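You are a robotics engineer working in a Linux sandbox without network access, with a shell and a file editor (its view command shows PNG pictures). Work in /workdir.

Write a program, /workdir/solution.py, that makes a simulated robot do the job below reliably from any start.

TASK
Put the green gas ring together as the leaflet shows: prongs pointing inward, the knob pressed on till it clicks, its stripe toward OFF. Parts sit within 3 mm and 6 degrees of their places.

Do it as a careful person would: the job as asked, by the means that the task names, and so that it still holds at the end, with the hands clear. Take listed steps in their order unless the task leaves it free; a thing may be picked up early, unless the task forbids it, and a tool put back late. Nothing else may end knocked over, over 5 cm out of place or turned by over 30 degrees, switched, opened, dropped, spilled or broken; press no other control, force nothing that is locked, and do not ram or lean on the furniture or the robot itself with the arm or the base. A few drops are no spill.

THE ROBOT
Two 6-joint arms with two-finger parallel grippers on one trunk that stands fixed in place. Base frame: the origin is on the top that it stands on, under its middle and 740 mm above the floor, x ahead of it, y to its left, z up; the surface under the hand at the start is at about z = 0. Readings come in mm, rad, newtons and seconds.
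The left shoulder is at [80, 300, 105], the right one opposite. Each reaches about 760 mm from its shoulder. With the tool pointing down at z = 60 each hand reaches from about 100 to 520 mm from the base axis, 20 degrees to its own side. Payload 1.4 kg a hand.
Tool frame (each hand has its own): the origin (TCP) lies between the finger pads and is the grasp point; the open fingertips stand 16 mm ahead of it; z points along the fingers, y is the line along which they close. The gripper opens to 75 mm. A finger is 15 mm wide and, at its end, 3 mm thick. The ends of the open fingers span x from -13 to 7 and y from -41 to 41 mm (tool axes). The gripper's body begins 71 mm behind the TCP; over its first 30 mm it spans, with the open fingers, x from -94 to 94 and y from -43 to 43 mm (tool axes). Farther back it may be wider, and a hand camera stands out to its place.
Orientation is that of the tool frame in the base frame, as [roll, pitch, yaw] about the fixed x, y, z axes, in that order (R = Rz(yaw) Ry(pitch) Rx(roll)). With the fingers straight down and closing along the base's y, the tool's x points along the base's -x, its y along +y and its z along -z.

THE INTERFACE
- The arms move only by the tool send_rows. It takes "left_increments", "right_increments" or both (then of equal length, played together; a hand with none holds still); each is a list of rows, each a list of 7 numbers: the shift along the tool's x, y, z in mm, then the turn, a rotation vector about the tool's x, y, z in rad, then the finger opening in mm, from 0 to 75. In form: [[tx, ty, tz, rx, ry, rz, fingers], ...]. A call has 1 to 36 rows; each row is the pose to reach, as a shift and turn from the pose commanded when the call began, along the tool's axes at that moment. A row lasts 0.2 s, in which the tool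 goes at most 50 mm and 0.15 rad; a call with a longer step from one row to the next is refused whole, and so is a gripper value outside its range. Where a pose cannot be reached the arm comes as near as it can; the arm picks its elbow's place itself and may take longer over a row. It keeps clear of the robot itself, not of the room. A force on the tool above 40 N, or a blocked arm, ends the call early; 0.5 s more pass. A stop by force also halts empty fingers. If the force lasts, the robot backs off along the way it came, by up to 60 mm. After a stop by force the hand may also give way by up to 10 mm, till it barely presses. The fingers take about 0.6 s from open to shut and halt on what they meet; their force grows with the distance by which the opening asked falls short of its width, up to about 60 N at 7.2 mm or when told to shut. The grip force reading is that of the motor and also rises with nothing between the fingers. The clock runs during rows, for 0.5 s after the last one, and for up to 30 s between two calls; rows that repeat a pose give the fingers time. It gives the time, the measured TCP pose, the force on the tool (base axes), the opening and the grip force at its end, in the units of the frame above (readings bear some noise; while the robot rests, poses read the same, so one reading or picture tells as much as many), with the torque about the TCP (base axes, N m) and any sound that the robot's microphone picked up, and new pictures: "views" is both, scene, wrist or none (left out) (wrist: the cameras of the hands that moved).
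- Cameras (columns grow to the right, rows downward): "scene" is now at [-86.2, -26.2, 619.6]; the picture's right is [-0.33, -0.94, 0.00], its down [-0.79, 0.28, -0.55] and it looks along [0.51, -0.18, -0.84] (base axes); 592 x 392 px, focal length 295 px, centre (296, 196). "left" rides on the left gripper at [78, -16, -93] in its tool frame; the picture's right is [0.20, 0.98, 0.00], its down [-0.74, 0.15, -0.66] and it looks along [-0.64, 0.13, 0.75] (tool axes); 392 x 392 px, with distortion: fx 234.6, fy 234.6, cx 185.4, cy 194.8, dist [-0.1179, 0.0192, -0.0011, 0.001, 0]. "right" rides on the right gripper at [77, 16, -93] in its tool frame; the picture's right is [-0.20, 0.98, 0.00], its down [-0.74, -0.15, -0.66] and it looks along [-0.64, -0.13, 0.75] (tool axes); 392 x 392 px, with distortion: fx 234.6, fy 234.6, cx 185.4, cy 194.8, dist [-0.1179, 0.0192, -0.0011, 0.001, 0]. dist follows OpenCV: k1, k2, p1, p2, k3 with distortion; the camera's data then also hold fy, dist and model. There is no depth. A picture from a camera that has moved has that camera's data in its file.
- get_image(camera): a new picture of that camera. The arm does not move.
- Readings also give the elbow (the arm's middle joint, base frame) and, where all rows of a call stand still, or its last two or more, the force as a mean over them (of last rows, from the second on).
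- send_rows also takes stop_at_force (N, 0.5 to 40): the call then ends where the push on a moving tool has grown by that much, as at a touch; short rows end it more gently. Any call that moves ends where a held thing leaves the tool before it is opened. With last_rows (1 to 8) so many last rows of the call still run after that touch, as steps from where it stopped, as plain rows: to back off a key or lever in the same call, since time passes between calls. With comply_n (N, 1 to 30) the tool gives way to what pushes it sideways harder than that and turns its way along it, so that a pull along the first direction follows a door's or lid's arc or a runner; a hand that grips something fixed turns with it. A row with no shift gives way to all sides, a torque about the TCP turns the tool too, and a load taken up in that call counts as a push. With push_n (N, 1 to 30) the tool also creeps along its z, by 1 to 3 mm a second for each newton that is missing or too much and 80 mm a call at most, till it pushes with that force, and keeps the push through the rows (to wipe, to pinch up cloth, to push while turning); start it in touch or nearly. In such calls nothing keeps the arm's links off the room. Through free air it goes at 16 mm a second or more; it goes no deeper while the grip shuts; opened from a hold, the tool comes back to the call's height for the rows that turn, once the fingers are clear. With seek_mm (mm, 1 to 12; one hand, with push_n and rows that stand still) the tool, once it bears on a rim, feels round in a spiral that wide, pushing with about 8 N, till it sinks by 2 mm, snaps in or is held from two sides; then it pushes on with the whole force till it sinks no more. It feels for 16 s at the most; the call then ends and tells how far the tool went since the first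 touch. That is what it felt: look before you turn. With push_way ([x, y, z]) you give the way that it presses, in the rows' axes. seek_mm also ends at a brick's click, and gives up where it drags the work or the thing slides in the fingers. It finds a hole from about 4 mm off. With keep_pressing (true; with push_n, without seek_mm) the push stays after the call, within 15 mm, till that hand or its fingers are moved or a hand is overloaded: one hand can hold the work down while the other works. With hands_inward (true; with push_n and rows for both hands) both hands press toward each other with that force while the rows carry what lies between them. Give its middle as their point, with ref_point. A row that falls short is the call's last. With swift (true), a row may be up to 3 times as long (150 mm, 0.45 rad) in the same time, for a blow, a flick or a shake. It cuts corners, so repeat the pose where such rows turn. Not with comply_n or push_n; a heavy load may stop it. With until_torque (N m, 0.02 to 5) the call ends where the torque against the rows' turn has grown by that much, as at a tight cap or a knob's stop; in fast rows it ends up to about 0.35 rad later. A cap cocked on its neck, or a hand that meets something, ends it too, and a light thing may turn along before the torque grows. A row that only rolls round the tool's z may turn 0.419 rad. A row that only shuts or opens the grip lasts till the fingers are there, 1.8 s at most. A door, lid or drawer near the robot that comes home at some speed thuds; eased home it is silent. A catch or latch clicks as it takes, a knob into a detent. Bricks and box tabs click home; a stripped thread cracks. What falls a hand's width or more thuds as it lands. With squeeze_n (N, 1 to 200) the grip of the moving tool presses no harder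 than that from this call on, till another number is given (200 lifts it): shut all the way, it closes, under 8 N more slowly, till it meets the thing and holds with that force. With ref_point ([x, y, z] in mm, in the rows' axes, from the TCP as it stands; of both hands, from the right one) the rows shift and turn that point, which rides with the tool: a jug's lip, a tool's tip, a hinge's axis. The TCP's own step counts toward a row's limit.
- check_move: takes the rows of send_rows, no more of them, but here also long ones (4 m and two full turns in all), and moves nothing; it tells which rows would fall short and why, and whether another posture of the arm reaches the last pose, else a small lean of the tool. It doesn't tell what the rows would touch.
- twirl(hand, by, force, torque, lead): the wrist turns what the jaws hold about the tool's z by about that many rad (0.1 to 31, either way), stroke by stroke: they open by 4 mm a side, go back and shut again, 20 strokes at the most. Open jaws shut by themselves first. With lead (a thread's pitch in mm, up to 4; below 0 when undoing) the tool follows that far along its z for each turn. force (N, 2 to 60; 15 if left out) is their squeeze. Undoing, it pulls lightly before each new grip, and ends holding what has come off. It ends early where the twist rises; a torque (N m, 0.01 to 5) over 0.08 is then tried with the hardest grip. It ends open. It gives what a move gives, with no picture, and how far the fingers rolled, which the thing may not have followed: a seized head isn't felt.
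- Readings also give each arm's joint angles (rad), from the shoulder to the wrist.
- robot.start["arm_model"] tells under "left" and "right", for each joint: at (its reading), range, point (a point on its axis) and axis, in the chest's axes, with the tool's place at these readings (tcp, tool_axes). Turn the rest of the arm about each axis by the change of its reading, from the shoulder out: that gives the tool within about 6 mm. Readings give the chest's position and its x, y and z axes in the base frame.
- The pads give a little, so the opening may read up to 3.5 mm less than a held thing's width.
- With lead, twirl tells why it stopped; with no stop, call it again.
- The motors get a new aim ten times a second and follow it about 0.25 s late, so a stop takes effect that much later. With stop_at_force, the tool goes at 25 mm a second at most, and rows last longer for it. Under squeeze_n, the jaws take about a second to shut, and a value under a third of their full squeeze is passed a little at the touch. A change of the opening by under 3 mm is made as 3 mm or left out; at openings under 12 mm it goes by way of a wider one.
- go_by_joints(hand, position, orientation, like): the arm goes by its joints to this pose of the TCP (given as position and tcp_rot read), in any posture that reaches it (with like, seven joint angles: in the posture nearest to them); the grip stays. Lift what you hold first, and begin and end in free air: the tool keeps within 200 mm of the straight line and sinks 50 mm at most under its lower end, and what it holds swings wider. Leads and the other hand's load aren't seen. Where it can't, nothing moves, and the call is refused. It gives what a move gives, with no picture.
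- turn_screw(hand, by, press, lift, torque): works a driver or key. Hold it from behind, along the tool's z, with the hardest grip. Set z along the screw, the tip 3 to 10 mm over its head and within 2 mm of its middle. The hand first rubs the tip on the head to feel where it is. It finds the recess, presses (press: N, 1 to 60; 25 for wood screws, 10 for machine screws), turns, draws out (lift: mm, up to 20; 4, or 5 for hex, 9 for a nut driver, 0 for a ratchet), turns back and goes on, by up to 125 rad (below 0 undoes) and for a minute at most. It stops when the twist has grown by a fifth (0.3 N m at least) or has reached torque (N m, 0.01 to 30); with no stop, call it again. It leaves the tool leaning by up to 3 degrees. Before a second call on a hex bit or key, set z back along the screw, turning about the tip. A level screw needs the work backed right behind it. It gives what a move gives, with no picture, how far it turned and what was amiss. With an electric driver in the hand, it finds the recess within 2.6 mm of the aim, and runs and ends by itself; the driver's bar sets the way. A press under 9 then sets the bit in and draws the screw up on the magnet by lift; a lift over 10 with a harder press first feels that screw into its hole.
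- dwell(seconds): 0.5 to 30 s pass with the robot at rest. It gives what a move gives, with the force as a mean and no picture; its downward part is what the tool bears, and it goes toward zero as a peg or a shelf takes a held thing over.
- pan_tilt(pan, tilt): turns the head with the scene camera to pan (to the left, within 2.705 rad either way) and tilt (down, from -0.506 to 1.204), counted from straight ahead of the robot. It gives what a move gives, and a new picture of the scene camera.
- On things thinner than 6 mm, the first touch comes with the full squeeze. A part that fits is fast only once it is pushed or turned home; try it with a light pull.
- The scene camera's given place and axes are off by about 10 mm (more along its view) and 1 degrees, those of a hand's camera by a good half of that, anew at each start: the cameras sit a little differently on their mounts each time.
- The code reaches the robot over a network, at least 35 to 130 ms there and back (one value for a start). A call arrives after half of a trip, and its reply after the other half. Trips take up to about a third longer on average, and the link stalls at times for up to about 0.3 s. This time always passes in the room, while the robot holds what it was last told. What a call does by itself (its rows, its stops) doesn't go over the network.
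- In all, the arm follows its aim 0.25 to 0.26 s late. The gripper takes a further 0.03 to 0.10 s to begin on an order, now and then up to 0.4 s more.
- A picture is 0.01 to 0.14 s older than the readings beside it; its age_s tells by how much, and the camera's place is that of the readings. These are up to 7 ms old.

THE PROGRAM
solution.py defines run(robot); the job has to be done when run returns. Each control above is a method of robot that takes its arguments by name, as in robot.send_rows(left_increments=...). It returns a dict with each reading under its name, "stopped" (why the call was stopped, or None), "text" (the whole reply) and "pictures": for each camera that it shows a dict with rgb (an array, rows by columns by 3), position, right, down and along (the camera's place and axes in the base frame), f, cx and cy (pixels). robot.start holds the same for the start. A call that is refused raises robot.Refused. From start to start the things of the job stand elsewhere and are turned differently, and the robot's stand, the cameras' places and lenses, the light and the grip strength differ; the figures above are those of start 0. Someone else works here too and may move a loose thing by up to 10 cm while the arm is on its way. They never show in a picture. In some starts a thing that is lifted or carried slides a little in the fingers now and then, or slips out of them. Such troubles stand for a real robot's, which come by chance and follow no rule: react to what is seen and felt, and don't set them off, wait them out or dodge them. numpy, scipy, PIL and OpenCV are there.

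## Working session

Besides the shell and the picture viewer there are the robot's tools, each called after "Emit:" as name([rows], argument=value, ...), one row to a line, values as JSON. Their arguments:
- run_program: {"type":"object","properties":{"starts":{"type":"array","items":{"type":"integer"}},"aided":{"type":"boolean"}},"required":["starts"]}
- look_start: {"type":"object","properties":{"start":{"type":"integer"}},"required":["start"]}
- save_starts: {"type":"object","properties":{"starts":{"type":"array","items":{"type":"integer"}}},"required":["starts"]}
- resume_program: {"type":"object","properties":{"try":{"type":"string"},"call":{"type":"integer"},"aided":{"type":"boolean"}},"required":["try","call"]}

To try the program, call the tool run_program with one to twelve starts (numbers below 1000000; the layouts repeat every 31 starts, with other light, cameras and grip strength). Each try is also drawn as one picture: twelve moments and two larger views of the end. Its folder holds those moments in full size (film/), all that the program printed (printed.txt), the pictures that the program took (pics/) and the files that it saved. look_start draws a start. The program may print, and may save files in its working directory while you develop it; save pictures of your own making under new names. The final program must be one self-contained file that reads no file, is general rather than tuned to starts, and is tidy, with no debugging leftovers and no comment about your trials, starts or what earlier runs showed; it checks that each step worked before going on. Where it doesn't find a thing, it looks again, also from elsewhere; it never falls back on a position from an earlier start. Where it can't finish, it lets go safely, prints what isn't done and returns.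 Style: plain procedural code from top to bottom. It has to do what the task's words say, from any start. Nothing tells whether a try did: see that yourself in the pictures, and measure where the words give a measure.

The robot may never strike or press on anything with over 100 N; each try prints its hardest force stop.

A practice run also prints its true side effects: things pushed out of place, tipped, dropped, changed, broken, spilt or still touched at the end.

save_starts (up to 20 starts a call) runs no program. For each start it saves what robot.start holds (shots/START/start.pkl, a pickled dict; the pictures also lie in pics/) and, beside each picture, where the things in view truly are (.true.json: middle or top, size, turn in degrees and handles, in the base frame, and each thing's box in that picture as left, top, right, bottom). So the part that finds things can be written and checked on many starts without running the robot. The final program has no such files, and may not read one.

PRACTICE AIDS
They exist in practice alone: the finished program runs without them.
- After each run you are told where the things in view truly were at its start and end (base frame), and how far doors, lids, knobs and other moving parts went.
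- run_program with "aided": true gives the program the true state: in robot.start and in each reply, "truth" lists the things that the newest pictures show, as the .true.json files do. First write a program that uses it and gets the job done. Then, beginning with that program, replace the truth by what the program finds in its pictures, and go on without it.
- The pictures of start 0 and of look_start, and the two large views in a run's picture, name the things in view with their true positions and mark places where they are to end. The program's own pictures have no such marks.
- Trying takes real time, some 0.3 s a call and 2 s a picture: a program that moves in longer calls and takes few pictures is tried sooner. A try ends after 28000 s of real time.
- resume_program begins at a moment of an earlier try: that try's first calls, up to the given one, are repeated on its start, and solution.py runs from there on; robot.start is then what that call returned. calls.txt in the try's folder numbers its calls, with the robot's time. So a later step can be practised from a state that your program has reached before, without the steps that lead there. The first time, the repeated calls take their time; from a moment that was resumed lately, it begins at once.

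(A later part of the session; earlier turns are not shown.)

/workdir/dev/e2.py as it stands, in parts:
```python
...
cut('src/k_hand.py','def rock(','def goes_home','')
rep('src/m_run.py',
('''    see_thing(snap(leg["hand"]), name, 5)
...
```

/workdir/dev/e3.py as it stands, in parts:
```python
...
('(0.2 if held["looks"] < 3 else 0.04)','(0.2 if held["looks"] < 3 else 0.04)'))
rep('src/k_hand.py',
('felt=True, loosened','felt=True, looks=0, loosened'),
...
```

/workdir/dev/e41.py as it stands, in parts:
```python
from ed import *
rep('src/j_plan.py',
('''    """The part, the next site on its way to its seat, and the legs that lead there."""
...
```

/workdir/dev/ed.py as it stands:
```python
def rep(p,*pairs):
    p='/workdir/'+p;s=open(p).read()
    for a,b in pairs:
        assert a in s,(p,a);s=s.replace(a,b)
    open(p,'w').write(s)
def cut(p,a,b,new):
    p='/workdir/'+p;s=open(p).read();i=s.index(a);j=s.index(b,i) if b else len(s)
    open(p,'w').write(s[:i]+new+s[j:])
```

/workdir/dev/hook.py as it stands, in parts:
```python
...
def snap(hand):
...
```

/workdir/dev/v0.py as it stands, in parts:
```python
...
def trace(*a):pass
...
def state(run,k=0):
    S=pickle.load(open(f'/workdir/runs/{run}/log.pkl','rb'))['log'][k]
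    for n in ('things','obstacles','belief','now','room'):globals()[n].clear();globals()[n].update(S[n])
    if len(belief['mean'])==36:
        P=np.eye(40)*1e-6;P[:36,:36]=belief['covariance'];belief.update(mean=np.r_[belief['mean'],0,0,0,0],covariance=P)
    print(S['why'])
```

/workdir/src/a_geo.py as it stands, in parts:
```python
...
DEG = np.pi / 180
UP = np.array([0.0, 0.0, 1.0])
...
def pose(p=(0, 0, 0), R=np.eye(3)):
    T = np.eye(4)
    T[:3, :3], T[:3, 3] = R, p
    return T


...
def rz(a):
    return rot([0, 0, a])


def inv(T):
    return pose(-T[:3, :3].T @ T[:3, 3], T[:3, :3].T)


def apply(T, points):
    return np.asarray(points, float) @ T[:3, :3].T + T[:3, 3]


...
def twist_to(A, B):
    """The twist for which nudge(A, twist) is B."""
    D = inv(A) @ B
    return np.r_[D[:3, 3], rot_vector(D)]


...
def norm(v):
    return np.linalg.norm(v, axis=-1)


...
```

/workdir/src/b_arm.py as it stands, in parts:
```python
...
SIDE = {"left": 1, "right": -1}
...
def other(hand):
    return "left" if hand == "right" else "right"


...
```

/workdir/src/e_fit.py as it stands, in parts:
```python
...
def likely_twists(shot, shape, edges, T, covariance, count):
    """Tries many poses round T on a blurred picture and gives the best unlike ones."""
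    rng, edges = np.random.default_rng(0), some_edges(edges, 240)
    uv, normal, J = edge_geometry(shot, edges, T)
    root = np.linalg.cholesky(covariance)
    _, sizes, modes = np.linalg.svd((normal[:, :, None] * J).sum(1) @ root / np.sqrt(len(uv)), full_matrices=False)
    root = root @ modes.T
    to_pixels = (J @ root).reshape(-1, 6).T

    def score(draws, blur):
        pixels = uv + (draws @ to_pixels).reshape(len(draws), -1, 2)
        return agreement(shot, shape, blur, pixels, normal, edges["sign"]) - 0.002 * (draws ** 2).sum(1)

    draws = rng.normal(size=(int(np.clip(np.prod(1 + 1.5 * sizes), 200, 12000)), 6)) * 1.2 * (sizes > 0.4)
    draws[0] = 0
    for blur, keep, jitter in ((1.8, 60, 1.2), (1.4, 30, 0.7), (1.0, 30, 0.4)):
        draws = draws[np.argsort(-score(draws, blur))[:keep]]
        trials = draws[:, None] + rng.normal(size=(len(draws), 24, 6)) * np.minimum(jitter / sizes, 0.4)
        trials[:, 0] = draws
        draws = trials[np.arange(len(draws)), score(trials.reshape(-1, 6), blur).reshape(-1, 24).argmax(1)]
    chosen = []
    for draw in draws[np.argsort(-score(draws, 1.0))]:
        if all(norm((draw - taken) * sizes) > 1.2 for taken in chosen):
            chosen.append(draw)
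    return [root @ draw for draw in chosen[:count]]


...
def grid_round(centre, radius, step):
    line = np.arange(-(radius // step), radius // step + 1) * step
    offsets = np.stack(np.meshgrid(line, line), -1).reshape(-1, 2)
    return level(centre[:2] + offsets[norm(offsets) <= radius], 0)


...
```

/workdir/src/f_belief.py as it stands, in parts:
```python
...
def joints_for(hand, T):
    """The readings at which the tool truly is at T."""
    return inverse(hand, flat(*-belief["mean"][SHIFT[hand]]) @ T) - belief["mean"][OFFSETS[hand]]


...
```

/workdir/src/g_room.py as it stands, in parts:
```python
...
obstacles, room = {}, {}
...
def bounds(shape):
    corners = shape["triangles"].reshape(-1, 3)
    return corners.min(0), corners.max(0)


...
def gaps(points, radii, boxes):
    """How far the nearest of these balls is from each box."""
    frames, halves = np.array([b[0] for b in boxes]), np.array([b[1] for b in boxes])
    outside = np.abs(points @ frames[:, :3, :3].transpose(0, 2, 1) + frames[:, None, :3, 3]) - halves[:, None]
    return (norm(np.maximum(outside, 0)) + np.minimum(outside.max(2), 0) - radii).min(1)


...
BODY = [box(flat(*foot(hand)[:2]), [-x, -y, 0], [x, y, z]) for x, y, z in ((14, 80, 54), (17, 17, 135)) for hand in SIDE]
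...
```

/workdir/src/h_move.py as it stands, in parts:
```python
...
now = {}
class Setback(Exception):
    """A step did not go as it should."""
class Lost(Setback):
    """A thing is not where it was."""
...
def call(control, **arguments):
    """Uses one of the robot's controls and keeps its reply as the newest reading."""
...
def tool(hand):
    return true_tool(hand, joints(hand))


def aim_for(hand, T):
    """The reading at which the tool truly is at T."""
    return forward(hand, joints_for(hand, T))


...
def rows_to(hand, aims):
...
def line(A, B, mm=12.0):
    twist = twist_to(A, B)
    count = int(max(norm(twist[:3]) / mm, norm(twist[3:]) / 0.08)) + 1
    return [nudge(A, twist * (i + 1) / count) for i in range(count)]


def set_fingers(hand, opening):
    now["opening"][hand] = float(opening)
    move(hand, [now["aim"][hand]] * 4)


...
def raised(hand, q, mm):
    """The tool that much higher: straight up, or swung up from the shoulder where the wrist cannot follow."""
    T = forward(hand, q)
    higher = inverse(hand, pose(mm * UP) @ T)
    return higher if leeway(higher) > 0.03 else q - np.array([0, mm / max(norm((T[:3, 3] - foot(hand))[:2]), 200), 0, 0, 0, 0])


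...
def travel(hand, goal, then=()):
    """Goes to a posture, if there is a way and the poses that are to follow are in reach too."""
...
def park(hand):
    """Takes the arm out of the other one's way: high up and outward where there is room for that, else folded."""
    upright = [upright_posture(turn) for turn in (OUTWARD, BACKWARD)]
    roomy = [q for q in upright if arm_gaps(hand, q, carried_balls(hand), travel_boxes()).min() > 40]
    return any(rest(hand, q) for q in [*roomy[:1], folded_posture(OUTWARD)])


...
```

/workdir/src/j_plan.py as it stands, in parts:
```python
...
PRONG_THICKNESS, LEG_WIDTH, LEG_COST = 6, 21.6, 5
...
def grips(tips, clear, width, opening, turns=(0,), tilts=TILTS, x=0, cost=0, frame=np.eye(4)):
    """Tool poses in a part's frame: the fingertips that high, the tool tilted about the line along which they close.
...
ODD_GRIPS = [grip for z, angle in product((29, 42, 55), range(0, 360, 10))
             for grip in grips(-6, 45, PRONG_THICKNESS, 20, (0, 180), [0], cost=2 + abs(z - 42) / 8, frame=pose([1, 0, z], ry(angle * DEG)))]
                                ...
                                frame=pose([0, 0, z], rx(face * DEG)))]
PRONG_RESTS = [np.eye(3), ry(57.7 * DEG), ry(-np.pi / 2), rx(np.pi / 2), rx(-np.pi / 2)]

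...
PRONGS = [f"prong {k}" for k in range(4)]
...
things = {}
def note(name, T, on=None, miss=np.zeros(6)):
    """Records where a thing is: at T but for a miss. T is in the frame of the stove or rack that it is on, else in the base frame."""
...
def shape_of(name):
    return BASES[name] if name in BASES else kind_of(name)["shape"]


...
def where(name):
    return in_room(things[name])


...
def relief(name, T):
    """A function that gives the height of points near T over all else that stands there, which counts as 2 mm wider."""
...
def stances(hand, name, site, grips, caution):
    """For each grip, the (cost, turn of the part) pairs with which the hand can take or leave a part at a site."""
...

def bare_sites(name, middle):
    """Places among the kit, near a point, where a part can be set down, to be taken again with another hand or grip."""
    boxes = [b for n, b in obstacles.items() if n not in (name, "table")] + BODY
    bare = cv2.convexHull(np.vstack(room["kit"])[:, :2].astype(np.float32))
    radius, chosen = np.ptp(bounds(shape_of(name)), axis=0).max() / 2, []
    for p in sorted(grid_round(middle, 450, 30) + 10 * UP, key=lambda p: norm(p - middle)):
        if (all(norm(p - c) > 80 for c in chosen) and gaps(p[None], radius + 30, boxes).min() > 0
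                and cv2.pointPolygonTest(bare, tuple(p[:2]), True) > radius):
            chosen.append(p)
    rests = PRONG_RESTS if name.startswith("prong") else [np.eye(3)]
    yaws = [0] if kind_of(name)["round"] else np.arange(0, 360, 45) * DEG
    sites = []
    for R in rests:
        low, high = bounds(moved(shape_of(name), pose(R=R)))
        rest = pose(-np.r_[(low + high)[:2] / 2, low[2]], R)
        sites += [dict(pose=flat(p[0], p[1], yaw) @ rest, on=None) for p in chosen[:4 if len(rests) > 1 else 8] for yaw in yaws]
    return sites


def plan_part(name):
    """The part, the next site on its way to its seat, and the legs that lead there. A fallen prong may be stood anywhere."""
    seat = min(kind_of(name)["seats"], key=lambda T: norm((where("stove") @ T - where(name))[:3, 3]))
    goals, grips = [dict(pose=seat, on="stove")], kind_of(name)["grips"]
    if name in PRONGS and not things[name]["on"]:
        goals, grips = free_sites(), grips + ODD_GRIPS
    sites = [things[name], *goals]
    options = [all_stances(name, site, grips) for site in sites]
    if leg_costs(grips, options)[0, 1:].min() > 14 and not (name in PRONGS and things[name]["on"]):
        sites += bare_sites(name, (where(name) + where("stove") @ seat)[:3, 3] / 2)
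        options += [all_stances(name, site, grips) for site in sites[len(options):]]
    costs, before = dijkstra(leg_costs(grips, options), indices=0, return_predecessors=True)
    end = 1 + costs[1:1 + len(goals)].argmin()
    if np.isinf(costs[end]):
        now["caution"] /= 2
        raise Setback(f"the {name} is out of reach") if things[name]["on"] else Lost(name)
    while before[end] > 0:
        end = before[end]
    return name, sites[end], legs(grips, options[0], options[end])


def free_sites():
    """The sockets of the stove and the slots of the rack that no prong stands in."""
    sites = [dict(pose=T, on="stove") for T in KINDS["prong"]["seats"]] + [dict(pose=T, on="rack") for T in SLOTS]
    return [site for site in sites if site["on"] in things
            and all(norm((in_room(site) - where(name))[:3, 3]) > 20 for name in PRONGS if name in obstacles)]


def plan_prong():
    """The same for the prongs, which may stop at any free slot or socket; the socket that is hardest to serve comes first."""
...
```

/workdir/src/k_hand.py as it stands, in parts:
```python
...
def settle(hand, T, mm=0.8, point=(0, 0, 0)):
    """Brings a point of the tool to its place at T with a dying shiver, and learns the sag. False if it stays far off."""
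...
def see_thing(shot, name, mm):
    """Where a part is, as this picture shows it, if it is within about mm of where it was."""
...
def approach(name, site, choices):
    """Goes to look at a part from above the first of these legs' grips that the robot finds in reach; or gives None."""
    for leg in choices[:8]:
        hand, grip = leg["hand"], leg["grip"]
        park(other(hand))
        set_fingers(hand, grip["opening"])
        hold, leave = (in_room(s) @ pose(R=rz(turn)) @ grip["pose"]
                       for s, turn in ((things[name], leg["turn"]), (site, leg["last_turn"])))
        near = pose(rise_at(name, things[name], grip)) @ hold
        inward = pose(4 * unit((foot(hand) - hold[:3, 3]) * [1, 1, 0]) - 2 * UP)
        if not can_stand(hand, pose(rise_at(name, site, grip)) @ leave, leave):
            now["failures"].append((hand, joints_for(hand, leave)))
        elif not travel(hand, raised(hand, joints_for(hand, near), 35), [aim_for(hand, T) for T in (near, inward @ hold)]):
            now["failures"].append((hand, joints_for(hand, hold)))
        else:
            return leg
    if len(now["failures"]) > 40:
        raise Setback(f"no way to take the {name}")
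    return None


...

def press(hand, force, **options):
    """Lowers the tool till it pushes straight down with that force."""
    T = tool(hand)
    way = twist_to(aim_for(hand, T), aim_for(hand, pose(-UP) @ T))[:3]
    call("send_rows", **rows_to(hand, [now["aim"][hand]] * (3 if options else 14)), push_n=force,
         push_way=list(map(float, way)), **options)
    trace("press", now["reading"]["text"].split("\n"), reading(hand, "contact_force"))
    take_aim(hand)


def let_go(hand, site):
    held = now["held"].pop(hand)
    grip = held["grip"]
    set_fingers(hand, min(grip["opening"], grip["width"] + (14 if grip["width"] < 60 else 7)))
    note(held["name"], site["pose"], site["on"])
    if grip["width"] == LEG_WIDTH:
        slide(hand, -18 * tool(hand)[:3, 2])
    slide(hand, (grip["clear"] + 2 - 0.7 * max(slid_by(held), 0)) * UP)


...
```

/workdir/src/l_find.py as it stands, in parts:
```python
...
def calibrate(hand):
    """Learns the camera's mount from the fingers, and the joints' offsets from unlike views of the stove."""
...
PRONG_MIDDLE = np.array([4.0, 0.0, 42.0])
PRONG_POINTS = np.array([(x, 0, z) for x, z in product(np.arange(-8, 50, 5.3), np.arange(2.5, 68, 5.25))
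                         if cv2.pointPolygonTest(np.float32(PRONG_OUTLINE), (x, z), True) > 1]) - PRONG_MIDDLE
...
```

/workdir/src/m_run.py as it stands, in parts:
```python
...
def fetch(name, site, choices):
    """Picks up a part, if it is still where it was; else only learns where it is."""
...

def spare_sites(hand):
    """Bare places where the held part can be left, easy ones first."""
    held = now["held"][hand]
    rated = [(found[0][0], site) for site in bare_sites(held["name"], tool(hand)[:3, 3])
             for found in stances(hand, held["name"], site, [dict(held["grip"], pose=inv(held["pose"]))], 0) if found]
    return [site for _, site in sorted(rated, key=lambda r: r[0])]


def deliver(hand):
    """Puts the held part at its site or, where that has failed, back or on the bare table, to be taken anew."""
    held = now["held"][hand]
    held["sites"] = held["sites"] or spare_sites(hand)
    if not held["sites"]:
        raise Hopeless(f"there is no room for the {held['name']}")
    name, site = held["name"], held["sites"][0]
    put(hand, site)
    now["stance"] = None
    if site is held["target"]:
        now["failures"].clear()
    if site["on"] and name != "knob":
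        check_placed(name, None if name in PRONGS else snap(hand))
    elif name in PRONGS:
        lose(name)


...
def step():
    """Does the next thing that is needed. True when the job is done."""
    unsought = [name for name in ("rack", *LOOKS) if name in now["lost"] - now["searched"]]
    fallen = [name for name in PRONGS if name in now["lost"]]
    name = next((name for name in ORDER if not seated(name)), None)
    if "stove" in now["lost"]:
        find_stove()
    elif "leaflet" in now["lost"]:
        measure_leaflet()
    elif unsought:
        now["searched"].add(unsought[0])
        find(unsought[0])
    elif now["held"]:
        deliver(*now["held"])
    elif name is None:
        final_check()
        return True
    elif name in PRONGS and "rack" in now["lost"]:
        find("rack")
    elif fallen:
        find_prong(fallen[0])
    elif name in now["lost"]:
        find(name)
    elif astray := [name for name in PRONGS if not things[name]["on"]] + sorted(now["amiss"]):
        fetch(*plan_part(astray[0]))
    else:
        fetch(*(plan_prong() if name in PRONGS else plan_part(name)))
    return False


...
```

View /workdir/v/a.png

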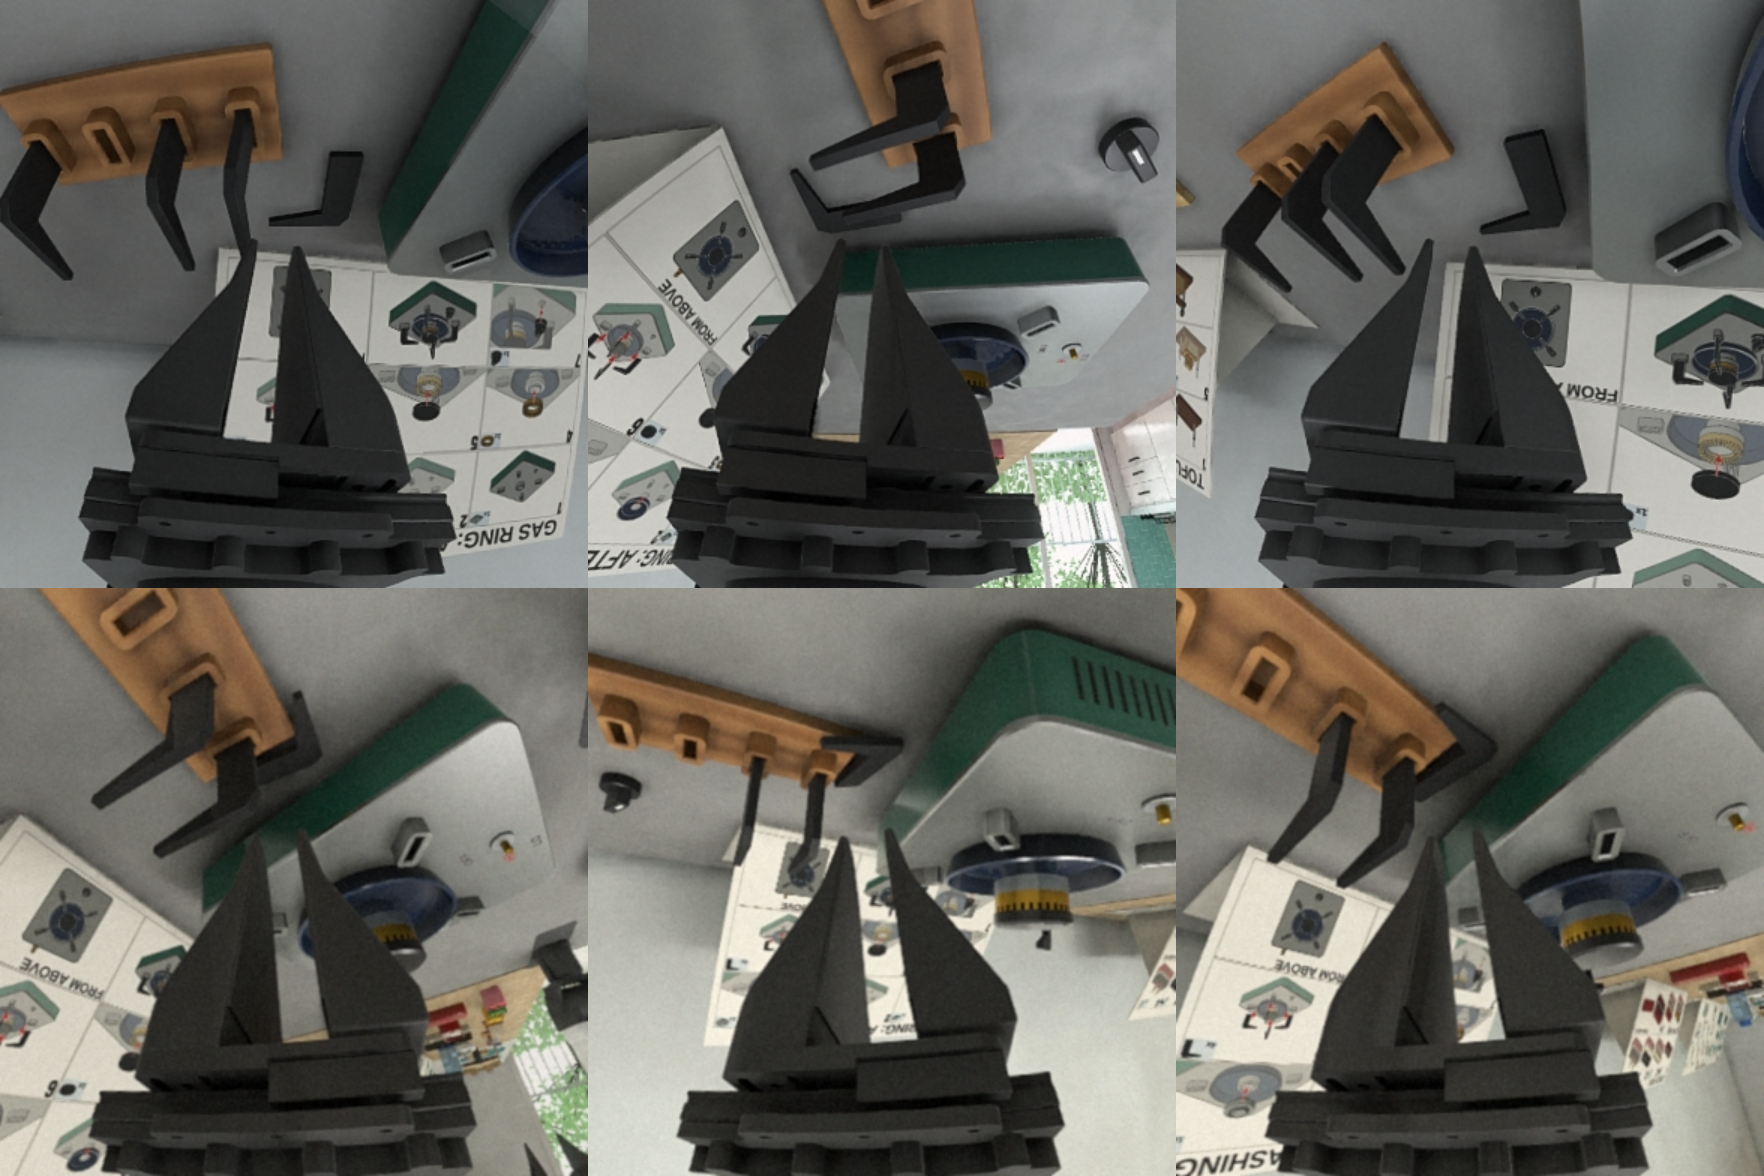

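```bash
cd /workdir; cat src/h_move.py
```

```text
# ---------------------------------------------------------------------------
# Moving
# ---------------------------------------------------------------------------

OUTWARD, BACKWARD = -1.15, -2.2

now = {}


class Setback(Exception):
    """A step did not go as it should."""


class Lost(Setback):
    """A thing is not where it was."""

    def __init__(self, name):
        super().__init__(f"lost sight of the {name}")
        self.name = name


class Hopeless(Exception):
    """The job cannot be finished."""


def call(control, **arguments):
    """Uses one of the robot's controls and keeps its reply as the newest reading."""
    try:
        now["reading"] = getattr(now["robot"], control)(**arguments)
    except now["robot"].Refused as refusal:
        raise Setback(f"{control} was refused: {refusal}") from None
    now["snaps"] += "snap" in str(now["reading"].get("heard"))
    return now["reading"]


def reading(hand, name):
    return now["reading"][f"{hand}_{name}"]


def measured(hand):
    return pose(reading(hand, "position"), Rotation.from_euler("xyz", reading(hand, "tcp_rot")).as_matrix())


def joints(hand):
    return inverse(hand, measured(hand))


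def tool(hand):
    return true_tool(hand, joints(hand))


def aim_for(hand, T):
    """The reading at which the tool truly is at T."""
    return forward(hand, joints_for(hand, T))


def take_aim(hand):
    """Makes the commanded pose a known one: that where the tool is."""
    now["aim"][hand] = measured(hand)
    with suppress(Setback):
        call("go_by_joints", hand=hand, position=list(map(float, reading(hand, "position"))),
             orientation=list(map(float, reading(hand, "tcp_rot"))))


def rows_to(hand, aims):
    rows, last = [], np.zeros(3)
    for T in aims:
        twist = twist_to(now["aim"][hand], T)
        last = min(twist[3:], twist[3:] - 2 * np.pi * unit(twist[3:]), key=lambda turn: norm(turn - last))
        rows.append([*map(float, twist[:3]), *map(float, last), now["opening"][hand]])
    return {f"{hand}_increments": rows}


def in_reach(hand, aims):
    """Asks the robot whether it can go through these poses without meeting itself."""
    some = [aims[int(i)] for i in np.linspace(0, len(aims) - 1, min(len(aims), 36)).round()]
    try:
        now["why"] = now["robot"].check_move(**rows_to(hand, some))["text"]
        return "every row is in reach" in now["why"]
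    except now["robot"].Refused as e:
        now["why"] = str(e)
        return False


def move(hand, aims):
    """Plays poses as rows."""
    while aims:
        count = next((i for i, T in enumerate(aims[:36]) if norm(twist_to(now["aim"][hand], T)[3:]) > 2), 36)
        part, aims = aims[:count], aims[count:]
        reply = call("send_rows", **rows_to(hand, part))
        now["aim"][hand] = part[-1]
        if reply["stopped"] or "out of reach" in reply["text"]:
            take_aim(hand)
            if reply["stopped"]:
                raise Setback(f"the {hand} arm was stopped: {reply['stopped']}")
            return


def line(A, B, mm=12.0):
    twist = twist_to(A, B)
    count = int(max(norm(twist[:3]) / mm, norm(twist[3:]) / 0.08)) + 1
    return [nudge(A, twist * (i + 1) / count) for i in range(count)]


def set_fingers(hand, opening):
    now["opening"][hand] = float(opening)
    move(hand, [now["aim"][hand]] * 4)


def joint_steps(hand, postures, mm=30.0):
    """Postures along straight lines in joint space, near enough together to be rows."""
    steps = [postures[0]]
    for a, b in zip(postures, postures[1:]):
        tools = [forward(hand, q) for q in np.linspace(a, b, 7)]
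        twists = np.array([twist_to(A, B) for A, B in zip(tools, tools[1:])])
        count = int(6 * max(norm(twists[:, :3]).max() / mm, norm(twists[:, 3:]).max() / 0.125)) + 1
        steps += list(np.linspace(a, b, count + 1)[1:])
    return steps


def raised(hand, q, mm):
    """The tool that much higher: straight up, or swung up from the shoulder where the wrist cannot follow."""
    T = forward(hand, q)
    higher = inverse(hand, pose(mm * UP) @ T)
    return higher if leeway(higher) > 0.03 else q - np.array([0, mm / max(norm((T[:3, 3] - foot(hand))[:2]), 200), 0, 0, 0, 0])


def high_posture(turn, roll=0.0):
    return np.array([turn, -0.1, 1.6, 1.3, np.pi / 2, roll])


def folded_posture(turn, roll=0.0):
    return np.array([turn, -0.6, 1.97, 1.5, np.pi / 2, roll])


def upright_posture(turn):
    return np.array([turn, 0.0, 1.0, 1.5, np.pi / 2, 0.0])


def travel_boxes():
    """The obstacles and the layer in which loose things lie."""
    return [*obstacles.values(), box(np.eye(4), [-2000, -2000, -100], [2000, 2000, 45])]


def span(hand):
    return max(reading(hand, "gripper_width"), now["opening"][hand])


def carried_balls(hand):
    """The gripper and its load, which may have slid down unseen."""
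    balls = [gripper_balls(hand, span(hand)), tip_balls(span(hand))]
    if hand in now["held"]:
        balls += [shape_balls(now["held"][hand]["shape"], now["held"][hand]["pose"] @ pose(-slid * UP)) for slid in (0, 12)]
    return np.vstack(balls)


def ways(hand, goal):
    """Ways to a posture that keep 20 mm from everything, or gain that gap as they leave their ends; short ones first."""
    start, balls, boxes = inverse(hand, now["aim"][hand]), carried_balls(hand), travel_boxes()

    def detours(q):
        up = raised(hand, q, 40)
        return [[], [up], [raised(hand, q, 90)], [up, high_posture(q[0], q[5])], [up, high_posture(0.6 * q[0], q[5])],
                [raised(hand, q, 60), high_posture(q[0])], [up, folded_posture(q[0])], [folded_posture(q[0])],
                [up, raised(hand, q, 90) * [0.7, 1, 1, 1, 1, 1]]]

    candidates = [[start, *out, *back[::-1], goal] for out in detours(start) for back in detours(goal)]
    for postures in sorted(candidates, key=lambda c: (np.abs(np.diff(c, axis=0)) @ [1, 1, 1, 0.5, 0.5, 0.3]).sum()):
        if any(leeway(q) < 0.01 for q in postures[1:]):
            continue
        steps = joint_steps(hand, postures)
        aims = [forward(hand, q) for q in steps]
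        gone = np.r_[0, np.cumsum(norm(np.diff([T[:3, 3] for T in aims], axis=0)))][:, None]
        found = np.array([np.r_[arm_gaps(hand, q, balls, boxes), fold_gap(hand, q, span(hand)) + 20] for q in steps])
        if (found + 2 > np.minimum(20, np.minimum(found[0] + 0.15 * gone, found[-1] + 0.15 * (gone[-1] - gone)))).all():
            yield aims[1:]


def can_stand(hand, *poses):
    """Asks the robot whether the tool could come down through these poses."""
    aims = [aim_for(hand, T) for T in poses]
    return any(in_reach(hand, way + aims) for way in islice(ways(hand, raised(hand, joints_for(hand, poses[0]), 25)), 2))


def travel(hand, goal, then=()):
    """Goes to a posture, if there is a way and the poses that are to follow are in reach too."""
    for aims in islice(ways(hand, goal), 3):
        if in_reach(hand, aims) and (not then or in_reach(hand, aims[::3] + aims[-1:] + list(then))):
            move(hand, line(now["aim"][hand], aims[0], 15)[:-1] + aims + aims[-1:])
            return True
    return False


def rest(hand, goal):
    return np.abs(inverse(hand, now["aim"][hand]) - goal).max() < 0.03 or travel(hand, goal)


def park(hand):
    """Takes the arm out of the other one's way: high up and outward where there is room for that, else folded."""
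    upright = [upright_posture(turn) for turn in (OUTWARD, BACKWARD)]
    roomy = [q for q in upright if arm_gaps(hand, q, carried_balls(hand), travel_boxes()).min() > 40]
    return any(rest(hand, q) for q in [*roomy[:1], folded_posture(OUTWARD)])


def lift(hand):
    q = inverse(hand, now["aim"][hand])
    aims = [forward(hand, p) for p in joint_steps(hand, [q, raised(hand, q, 15), raised(hand, q, 35)], 5)[1:]]
    if in_reach(hand, aims):
        move(hand, aims)


def snap(hand):
    shot = dict(now["robot"].get_image(camera=hand)["pictures"][hand], hand=hand, joints=joints(hand),
                opening=reading(hand, "gripper_width"))
    return dict(shot, free=beside_fingers(shot))


def without_load(shot):
    """The same picture with the pixels of the held part left out."""
    held = now["held"].get(shot["hand"])
    if held is None:
        return shot
    return dict(shot, free=shot["free"] & ~covered(shot, held["shape"], inv(mount(shot["hand"])) @ held["pose"]))


def viewpoints(hand, point, distance, seed=0, along=np.zeros(3)):
    """Postures from which the hand's camera has a point in its clear upper half.

    The first are near, free of glare, along the given line, and do not look past the stove's edge.
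    """
    rng, ray = np.random.default_rng(seed), unit(np.array([0, -0.33, 1]))
    balls, boxes, rated, aside = carried_balls(hand), travel_boxes(), [], gaps(point[None], 0, [obstacles["stove"]])[0]
    for _ in range(400):
        lean, far = rng.uniform(-0.5, 0.5), distance * rng.uniform(0.9, 1.6)
        R = rot([*rng.normal(0, 0.15, 2), 0]) @ rz(rng.uniform(-np.pi, np.pi)) @ ry(lean) @ DOWN
        q = joints_for(hand, pose(point - R @ apply(mount(hand), far * ray), R))
        sightline = R @ mount(hand)[:3, :3] @ ray
        glare = max(0.5 - np.arccos(-UP @ sightline), 0)
        if leeway(q) > 0.06 and arm_gaps(hand, q, balls, boxes)[:-1].min() > 25 and fold_gap(hand, q, span(hand)) > 10:
            passing = gaps(point - np.arange(0, 200, 10)[:, None] * sightline, 0, [obstacles["stove"]])[0]
            rated.append((far / distance + 0.5 * max(-lean, 0) + glare - 1.5 * min(abs(along @ sightline), 0.7)
                          + (aside > 0) * np.clip(min(aside, 30) - passing, 0, 30) / 20, q))
    return [q for _, q in sorted(rated, key=lambda r: r[0])]
```

```bash
cd /workdir/dev; export OMP_NUM_THREADS=1 OPENBLAS_NUM_THREADS=1; cat > e4.py <<'E'
from ed import *
cut('src/j_plan.py','def bare_sites','    rests = PRONG_RESTS','''def room_round(name, points):
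    """How far points are from all but the table and this part itself."""
    return gaps(points, 0, [b for n, b in obstacles.items() if n not in (name, "table")] + BODY).min()


def bare_sites(name, middle, count):
    """Poses at some roomy places among the kit, near a point, where a part can be left, to be taken with another hand or grip."""
    bare = cv2.convexHull(np.vstack(room["kit"])[:, :2].astype(np.float32))
    radius, chosen = np.ptp(bounds(shape_of(name)), axis=0).max() / 2, []
    places = [(room_round(name, p[None]) - radius, p) for p in grid_round(middle, 450, 30) + 10 * UP
              if cv2.pointPolygonTest(bare, tuple(p[:2]), True) > radius]
    for gap, p in sorted(places, key=lambda place: norm(place[1] - middle) + 400 * (place[0] < 30) - 5 * min(place[0], 30)):
        if gap > 8 and all(norm(p - c) > 80 for c in chosen):
            chosen.append(p)
''')
rep('src/j_plan.py',
('chosen[:4 if len(rests) > 1 else 8]','chosen[:count]'),
('(where(name) + where("stove") @ seat)[:3, 3] / 2)','(where(name) + where("stove") @ seat)[:3, 3] / 2, 4 if name in PRONGS else 8)'),
('''    """The part, the next site on its way to its seat, and the legs that lead there. A fallen prong may be stood anywhere."""
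''','''    """The part, the next site on its way to its seat and the legs that lead there, or None. A fallen prong may be stood anywhere."""
'''),
('''        now["caution"] /= 2
        raise Setback(f"the {name} is out of reach") if things[name]["on"] else Lost(name)
''','''        return None
'''),
('''        now["caution"] /= 2
        raise Setback("the prongs are out of reach")
''','''        return None
'''),
('''PRONG_RESTS = ''','''POKES = grips(0, 35, 0, 0, range(0, 360, 30), (0, 20, -20, 35, -35))
PRONG_RESTS = '''),
('''def free_sites():''','''def drags(name):
    """The hands, tool poses and shifts with which the shut fingertips can drag a fallen prong to more room; good ones first."""
    T, height_over = where(name), relief(name, where(name))
    body, found = apply(T, PRONG_POINTS + PRONG_MIDDLE), []
    shifts = [far * rz(angle)[:, 0] for angle, far in product(np.arange(0, 360, 15) * DEG, (40, 70, 100))]
    rated = [((np.clip(height_over(np.vstack([body + k * shift for k in (0.25, 0.5, 0.75, 1)])), -5, 0).mean() + 0.02) * 40
              + min(room_round(name, body + shift), 45) / 4 - norm(shift) / 40, shift) for shift in shifts]
    for hand, spot in product(SIDE, apply(T, [(0, 0, 14), (0, 0, 35), (3, 0, 59)]) + PRONG_THICKNESS / 2 * UP):
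        pokes = [poke for poke, fits in zip(POKES, stances(hand, name, dict(pose=pose(spot), on=None), POKES, 0.3)) if fits]
        for rating, shift in sorted(rated, key=lambda r: -r[0])[:10 if pokes else 0]:
            stages = [stances(hand, name, dict(pose=pose(spot + k * shift), on=None), pokes, 0.3) for k in (0, 0.5, 1)]
            found += [(max(stage[0][0] for stage in fits) + poke["cost"] - rating, hand, pose(spot) @ poke["pose"], shift)
                      for poke, *fits in zip(pokes, *stages) if all(fits)]
    return [way[1:] for way in sorted(found, key=lambda way: way[0])]


def free_sites():'''))
rep('src/k_hand.py',
('''def press(hand, force, **options):
    """Lowers the tool till it pushes straight down with that force."""
    T = tool(hand)
    way = twist_to(aim_for(hand, T), aim_for(hand, pose(-UP) @ T))[:3]
    call("send_rows", **rows_to(hand, [now["aim"][hand]] * (3 if options else 14)), push_n=force,
         push_way=list(map(float, way)), **options)
''','''def press(hand, force, then=(), **options):
    """Lowers the tool till it pushes straight down with that force, and keeps the push through any further poses."""
    T = tool(hand)
    way = twist_to(aim_for(hand, T), aim_for(hand, pose(-UP) @ T))[:3]
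    call("send_rows", **rows_to(hand, [now["aim"][hand]] * (3 if options or then else 14) + list(then)), push_n=force,
         push_way=list(map(float, way)), **options)
'''),
('''def let_go(''','''def drag(name):
    """Drags a fallen prong into the open with the shut fingertips pressed on it. False if there is no way to do that."""
    before = where(name)
    for hand, hold, shift in drags(name)[:12]:
        park(other(hand))
        calibrate(hand)
        set_fingers(hand, 0)
        near = pose(35 * UP) @ hold
        if travel(hand, raised(hand, joints_for(hand, near), 35), [aim_for(hand, T) for T in (near, hold, pose(shift) @ hold)]):
            now["stance"] = hand, joints_for(hand, hold)
            settle(hand, near, 2)
            settle(hand, pose(8 * UP) @ see_thing(snap(hand), name, 5) @ inv(before) @ hold, 2)
            trace("DRAG", name, hand, hold[:3, 3], hold[2, :3], shift)
            press(hand, 2)
            press(hand, 4, [aim_for(hand, T) for T in line(tool(hand), pose(shift) @ tool(hand), 4)])
            note(name, pose(shift) @ where(name))
            return True
    return False


def let_go('''))
cut('src/m_run.py','def spare_sites','def deliver','''def fetch_next(name):
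    """Prongs that are astray come first. One that the fingers cannot get round is dragged clear, or else waits for the others."""
    astray = [name for name in PRONGS if not things[name]["on"]] + sorted(now["amiss"])
    name = astray[0] if astray else name
    plan = plan_part(name) if astray or name not in PRONGS else None
    if not plan and name in PRONGS:
        if not things[name]["on"] and drag(name):
            raise Lost(name)
        plan = plan_prong()
    if not plan:
        now["caution"] /= 2
        raise Setback(f"the {name} is out of reach") if things[name]["on"] else Lost(name)
    fetch(*plan)


def spare_sites(hand):
    """Bare places where the held part can be left, easy ones first."""
    held = now["held"][hand]
    for count in (4, 24):
        rated = [(found[0][0], site) for site in bare_sites(held["name"], tool(hand)[:3, 3], count)
                 for found in stances(hand, held["name"], site, [dict(held["grip"], pose=inv(held["pose"]))], 0) if found]
        if len(rated) > 2:
            break
    return [site for _, site in sorted(rated, key=lambda r: r[0])]


''')
rep('src/m_run.py',
('''    elif astray := [name for name in PRONGS if not things[name]["on"]] + sorted(now["amiss"]):
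        fetch(*plan_part(astray[0]))
    else:
        fetch(*(plan_prong() if name in PRONGS else plan_part(name)))
''','''    else:
        fetch_next(name)
'''))
E
python3 e4.py; cat > q66.py <<'E'
exec(open('v0.py').read())
state('033_start240',1);t=time.time();s=spare_sites('right');print(len(s),[x['pose'][:3,3].round() for x in s[:5]],time.time()-t)
for run,k in (('033_start218',1),('033_start246',3)):
    state(run,k);t=time.time();name='prong 2';print(plan_part(name),time.time()-t);d=drags(name);print(len(d),time.time()-t,where(name)[:3,3],where('stove')[:2,3],where('rack')[:2,3])
    for hand,hold,shift in d[:6]:print(hand,hold[:3,3],hold[2,:3],hold[:2,0],shift,room_round(name,apply(where(name),PRONG_POINTS+PRONG_MIDDLE)+shift))
    p=plan_prong();print(p and p[0])
E
python3 q66.py; grep -n "plan_part\|plan_prong\|bare_sites" q20.py
```

```text
the prong 0 does not go into its place
7 [array([ 249., -106.,    0.]), array([ 234., -112.,    0.]), array([220., -77.,   0.]), array([214., -92.,   0.]), array([ 220., -106.,    0.])] 4.208434343338013
lost sight of the prong 2
None 15.070575714111328
92 19.352625370025635 [374.68 406.12   3.  ] [324.49 546.51] [365.83 283.32]
left [388.51 408.31  22.  ] [ 0.  0. -1.] [-1.  0.] [-40.   0.   0.] 15.24211150065321
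left [388.51 408.31  22.  ] [ 0.  0. -1.] [-0.87  0.5 ] [-40.   0.   0.] 15.24211150065321
left [409.25 411.6   22.  ] [ 0.  0. -1.] [-1.  0.] [-40.   0.   0.] 15.24211150065321
left [388.51 408.31  22.  ] [ 0.  0. -1.] [-0.87 -0.5 ] [-40.   0.   0.] 15.24211150065321
left [409.25 411.6   22.  ] [ 0.  0. -1.] [-0.87  0.5 ] [-40.   0.   0.] 15.24211150065321
left [409.25 411.6   22.  ] [ 0.  0. -1.] [-0.87 -0.5 ] [-40.   0.   0.] 15.24211150065321
prong 3
lost sight of the prong 2
None 21.127817630767822
63 23.101510286331177 [ 334.63 -330.02    4.78] [ 288.35 -188.74] [ 306.05 -417.75]
right [ 299.82 -326.58   24.96] [ 0.  0. -1.] [-0.87 -0.5 ] [-40.   0.   0.] 2.7745714350016613
right [ 275.69 -327.09   26.62] [ 0.  0. -1.] [0.5  0.87] [-40.   0.   0.] 2.7745714350016613
right [ 299.82 -326.58   24.96] [ 0.  0. -1.] [-1.  0.] [-40.   0.   0.] 2.7745714350016613
right [ 275.69 -327.09   26.62] [ 0.  0. -1.] [-1.  0.] [-40.   0.   0.] 2.7745714350016613
right [ 296.85 -328.29   26.39] [-0.34  0.   -0.94] [-0.81 -0.47] [-40.   0.   0.] 2.7745714350016613
right [ 273.98 -330.05   28.04] [ 0.34  0.   -0.94] [0.47 0.81] [-40.   0.   0.] 2.7745714350016613
prong 1
20:            try:m,site,lg=plan_prong() if n in PRONGS else plan_part(n)
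```

```bash
cd /workdir/dev; export OMP_NUM_THREADS=1 OPENBLAS_NUM_THREADS=1; cat > q67.py <<'E'
exec(open('v0.py').read())
for run,k in (('033_start218',1),('033_start246',3)):
    state(run,k);name='prong 2';T, height_over = where(name), relief(name, where(name));body=apply(T, PRONG_POINTS + PRONG_MIDDLE);R=[]
    for a,far in product(range(0,360,15),(40,70,100,130)):
        shift=far*rz(a*DEG)[:,0]
        h=np.clip(height_over(np.vstack([body + k * shift for k in (0.25, 0.5, 0.75, 1)])), -5, 0).mean()
        if h>-0.7:
            t=time.time();g=sum(bool(f) for hand in SIDE for f in stances(hand,name,dict(pose=pose(shift)@T,on=None),ODD_GRIPS,1))
            print(a,far,'%.2f'%h,'%.0f'%room_round(name,body+shift),g,'%.2f'%(time.time()-t),end=' | ')
    print()
E
python3 q67.py
```

```text
lost sight of the prong 2
0 40 0.00 -6 1 0.12 | 0 70 0.00 -32 0 0.08 | 0 100 0.00 -58 0 0.08 | 0 130 0.00 -65 0 0.07 | 15 40 0.00 -4 0 0.09 | 15 70 0.00 -30 0 0.08 | 15 100 0.00 -56 0 0.08 | 15 130 0.00 -65 0 0.07 | 30 40 0.00 -1 0 0.11 | 30 70 0.00 -24 0 0.10 | 30 100 0.00 -47 0 0.09 | 30 130 0.00 -65 0 0.06 | 45 40 -0.02 5 0 0.10 | 45 70 -0.24 -13 0 0.11 | 45 100 -0.18 -32 0 0.10 | 45 130 -0.14 -51 0 0.09 | 60 40 -0.28 5 0 0.10 | 60 130 -0.65 -27 0 0.10 | 75 40 -0.69 5 0 0.10 | 135 40 -0.36 5 0 0.12 | 150 40 0.00 6 0 0.12 | 165 40 0.00 13 0 0.12 | 165 70 0.00 6 0 0.11 | 165 100 -0.38 5 0 0.12 | 180 40 0.00 15 0 0.12 | 180 70 0.00 5 0 0.12 | 180 100 0.00 13 0 0.12 | 180 130 0.00 20 0 0.10 | 195 40 0.00 13 6 0.12 | 195 70 -0.08 -2 6 0.11 | 195 100 -0.14 -3 7 0.11 | 195 130 -0.14 -3 8 0.10 | 210 40 0.00 11 0 0.11 | 210 70 -0.22 -3 0 0.10 | 210 100 -0.56 -3 0 0.09 | 225 40 0.00 8 0 0.10 | 240 40 -0.10 1 0 0.09 | 255 40 -0.12 -3 0 0.09 | 270 40 -0.04 -1 1 0.09 | 270 70 -0.60 -3 1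 0.07 | 285 40 0.00 7 1 0.09 | 285 70 -0.14 7 0 0.07 | 285 100 -0.24 7 1 0.06 | 285 130 -0.16 8 0 0.04 | 300 40 0.00 7 0 0.09 | 300 70 0.00 -1 0 0.06 | 300 100 0.00 -9 0 0.06 | 300 130 0.00 3 2 0.05 | 315 40 0.00 5 0 0.08 | 315 70 0.00 -13 0 0.07 | 315 100 0.00 -27 0 0.06 | 315 130 0.00 -18 0 0.06 | 330 40 0.00 -1 0 0.08 | 330 70 0.00 -24 0 0.08 | 330 100 0.00 -42 0 0.06 | 330 130 0.00 -45 0 0.06 | 345 40 0.00 -4 0 0.08 | 345 70 0.00 -30 0 0.08 | 345 100 0.00 -53 0 0.06 | 345 130 0.00 -65 0 0.06 | 
lost sight of the prong 2
0 40 -0.26 -9 0 0.09 | 0 70 -0.28 -6 0 0.08 | 0 100 -0.26 7 0 0.08 | 0 130 -0.16 6 0 0.07 | 15 40 -0.12 -7 0 0.10 | 15 70 -0.10 -4 0 0.09 | 15 100 -0.10 11 0 0.07 | 15 130 -0.06 13 0 0.07 | 30 40 -0.06 -4 0 0.11 | 30 70 -0.16 2 0 0.11 | 30 100 -0.58 0 0 0.09 | 45 40 -0.14 2 0 0.11 | 60 40 -0.54 0 0 0.11 | 150 40 -0.36 0 0 0.11 | 165 40 -0.04 4 0 0.11 | 180 40 0.00 3 0 0.11 | 180 70 0.00 5 0 0.12 | 180 100 -0.10 2 0 0.11 | 180 130 -0.06 4 0 0.10 | 195 40 -0.24 -7 0 0.11 | 195 70 -0.20 10 0 0.10 | 195 100 -0.15 24 0 0.08 | 195 130 -0.10 33 0 0.08 | 210 70 -0.67 3 0 0.08 | 210 100 -0.47 28 0 0.08 | 210 130 -0.33 53 0 0.08 | 225 130 -0.67 32 0 0.06 | 345 40 -0.44 -11 0 0.10 | 345 70 -0.51 -7 0 0.09 | 345 100 -0.48 4 0 0.09 | 345 130 -0.29 6 0 0.07 | 
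```

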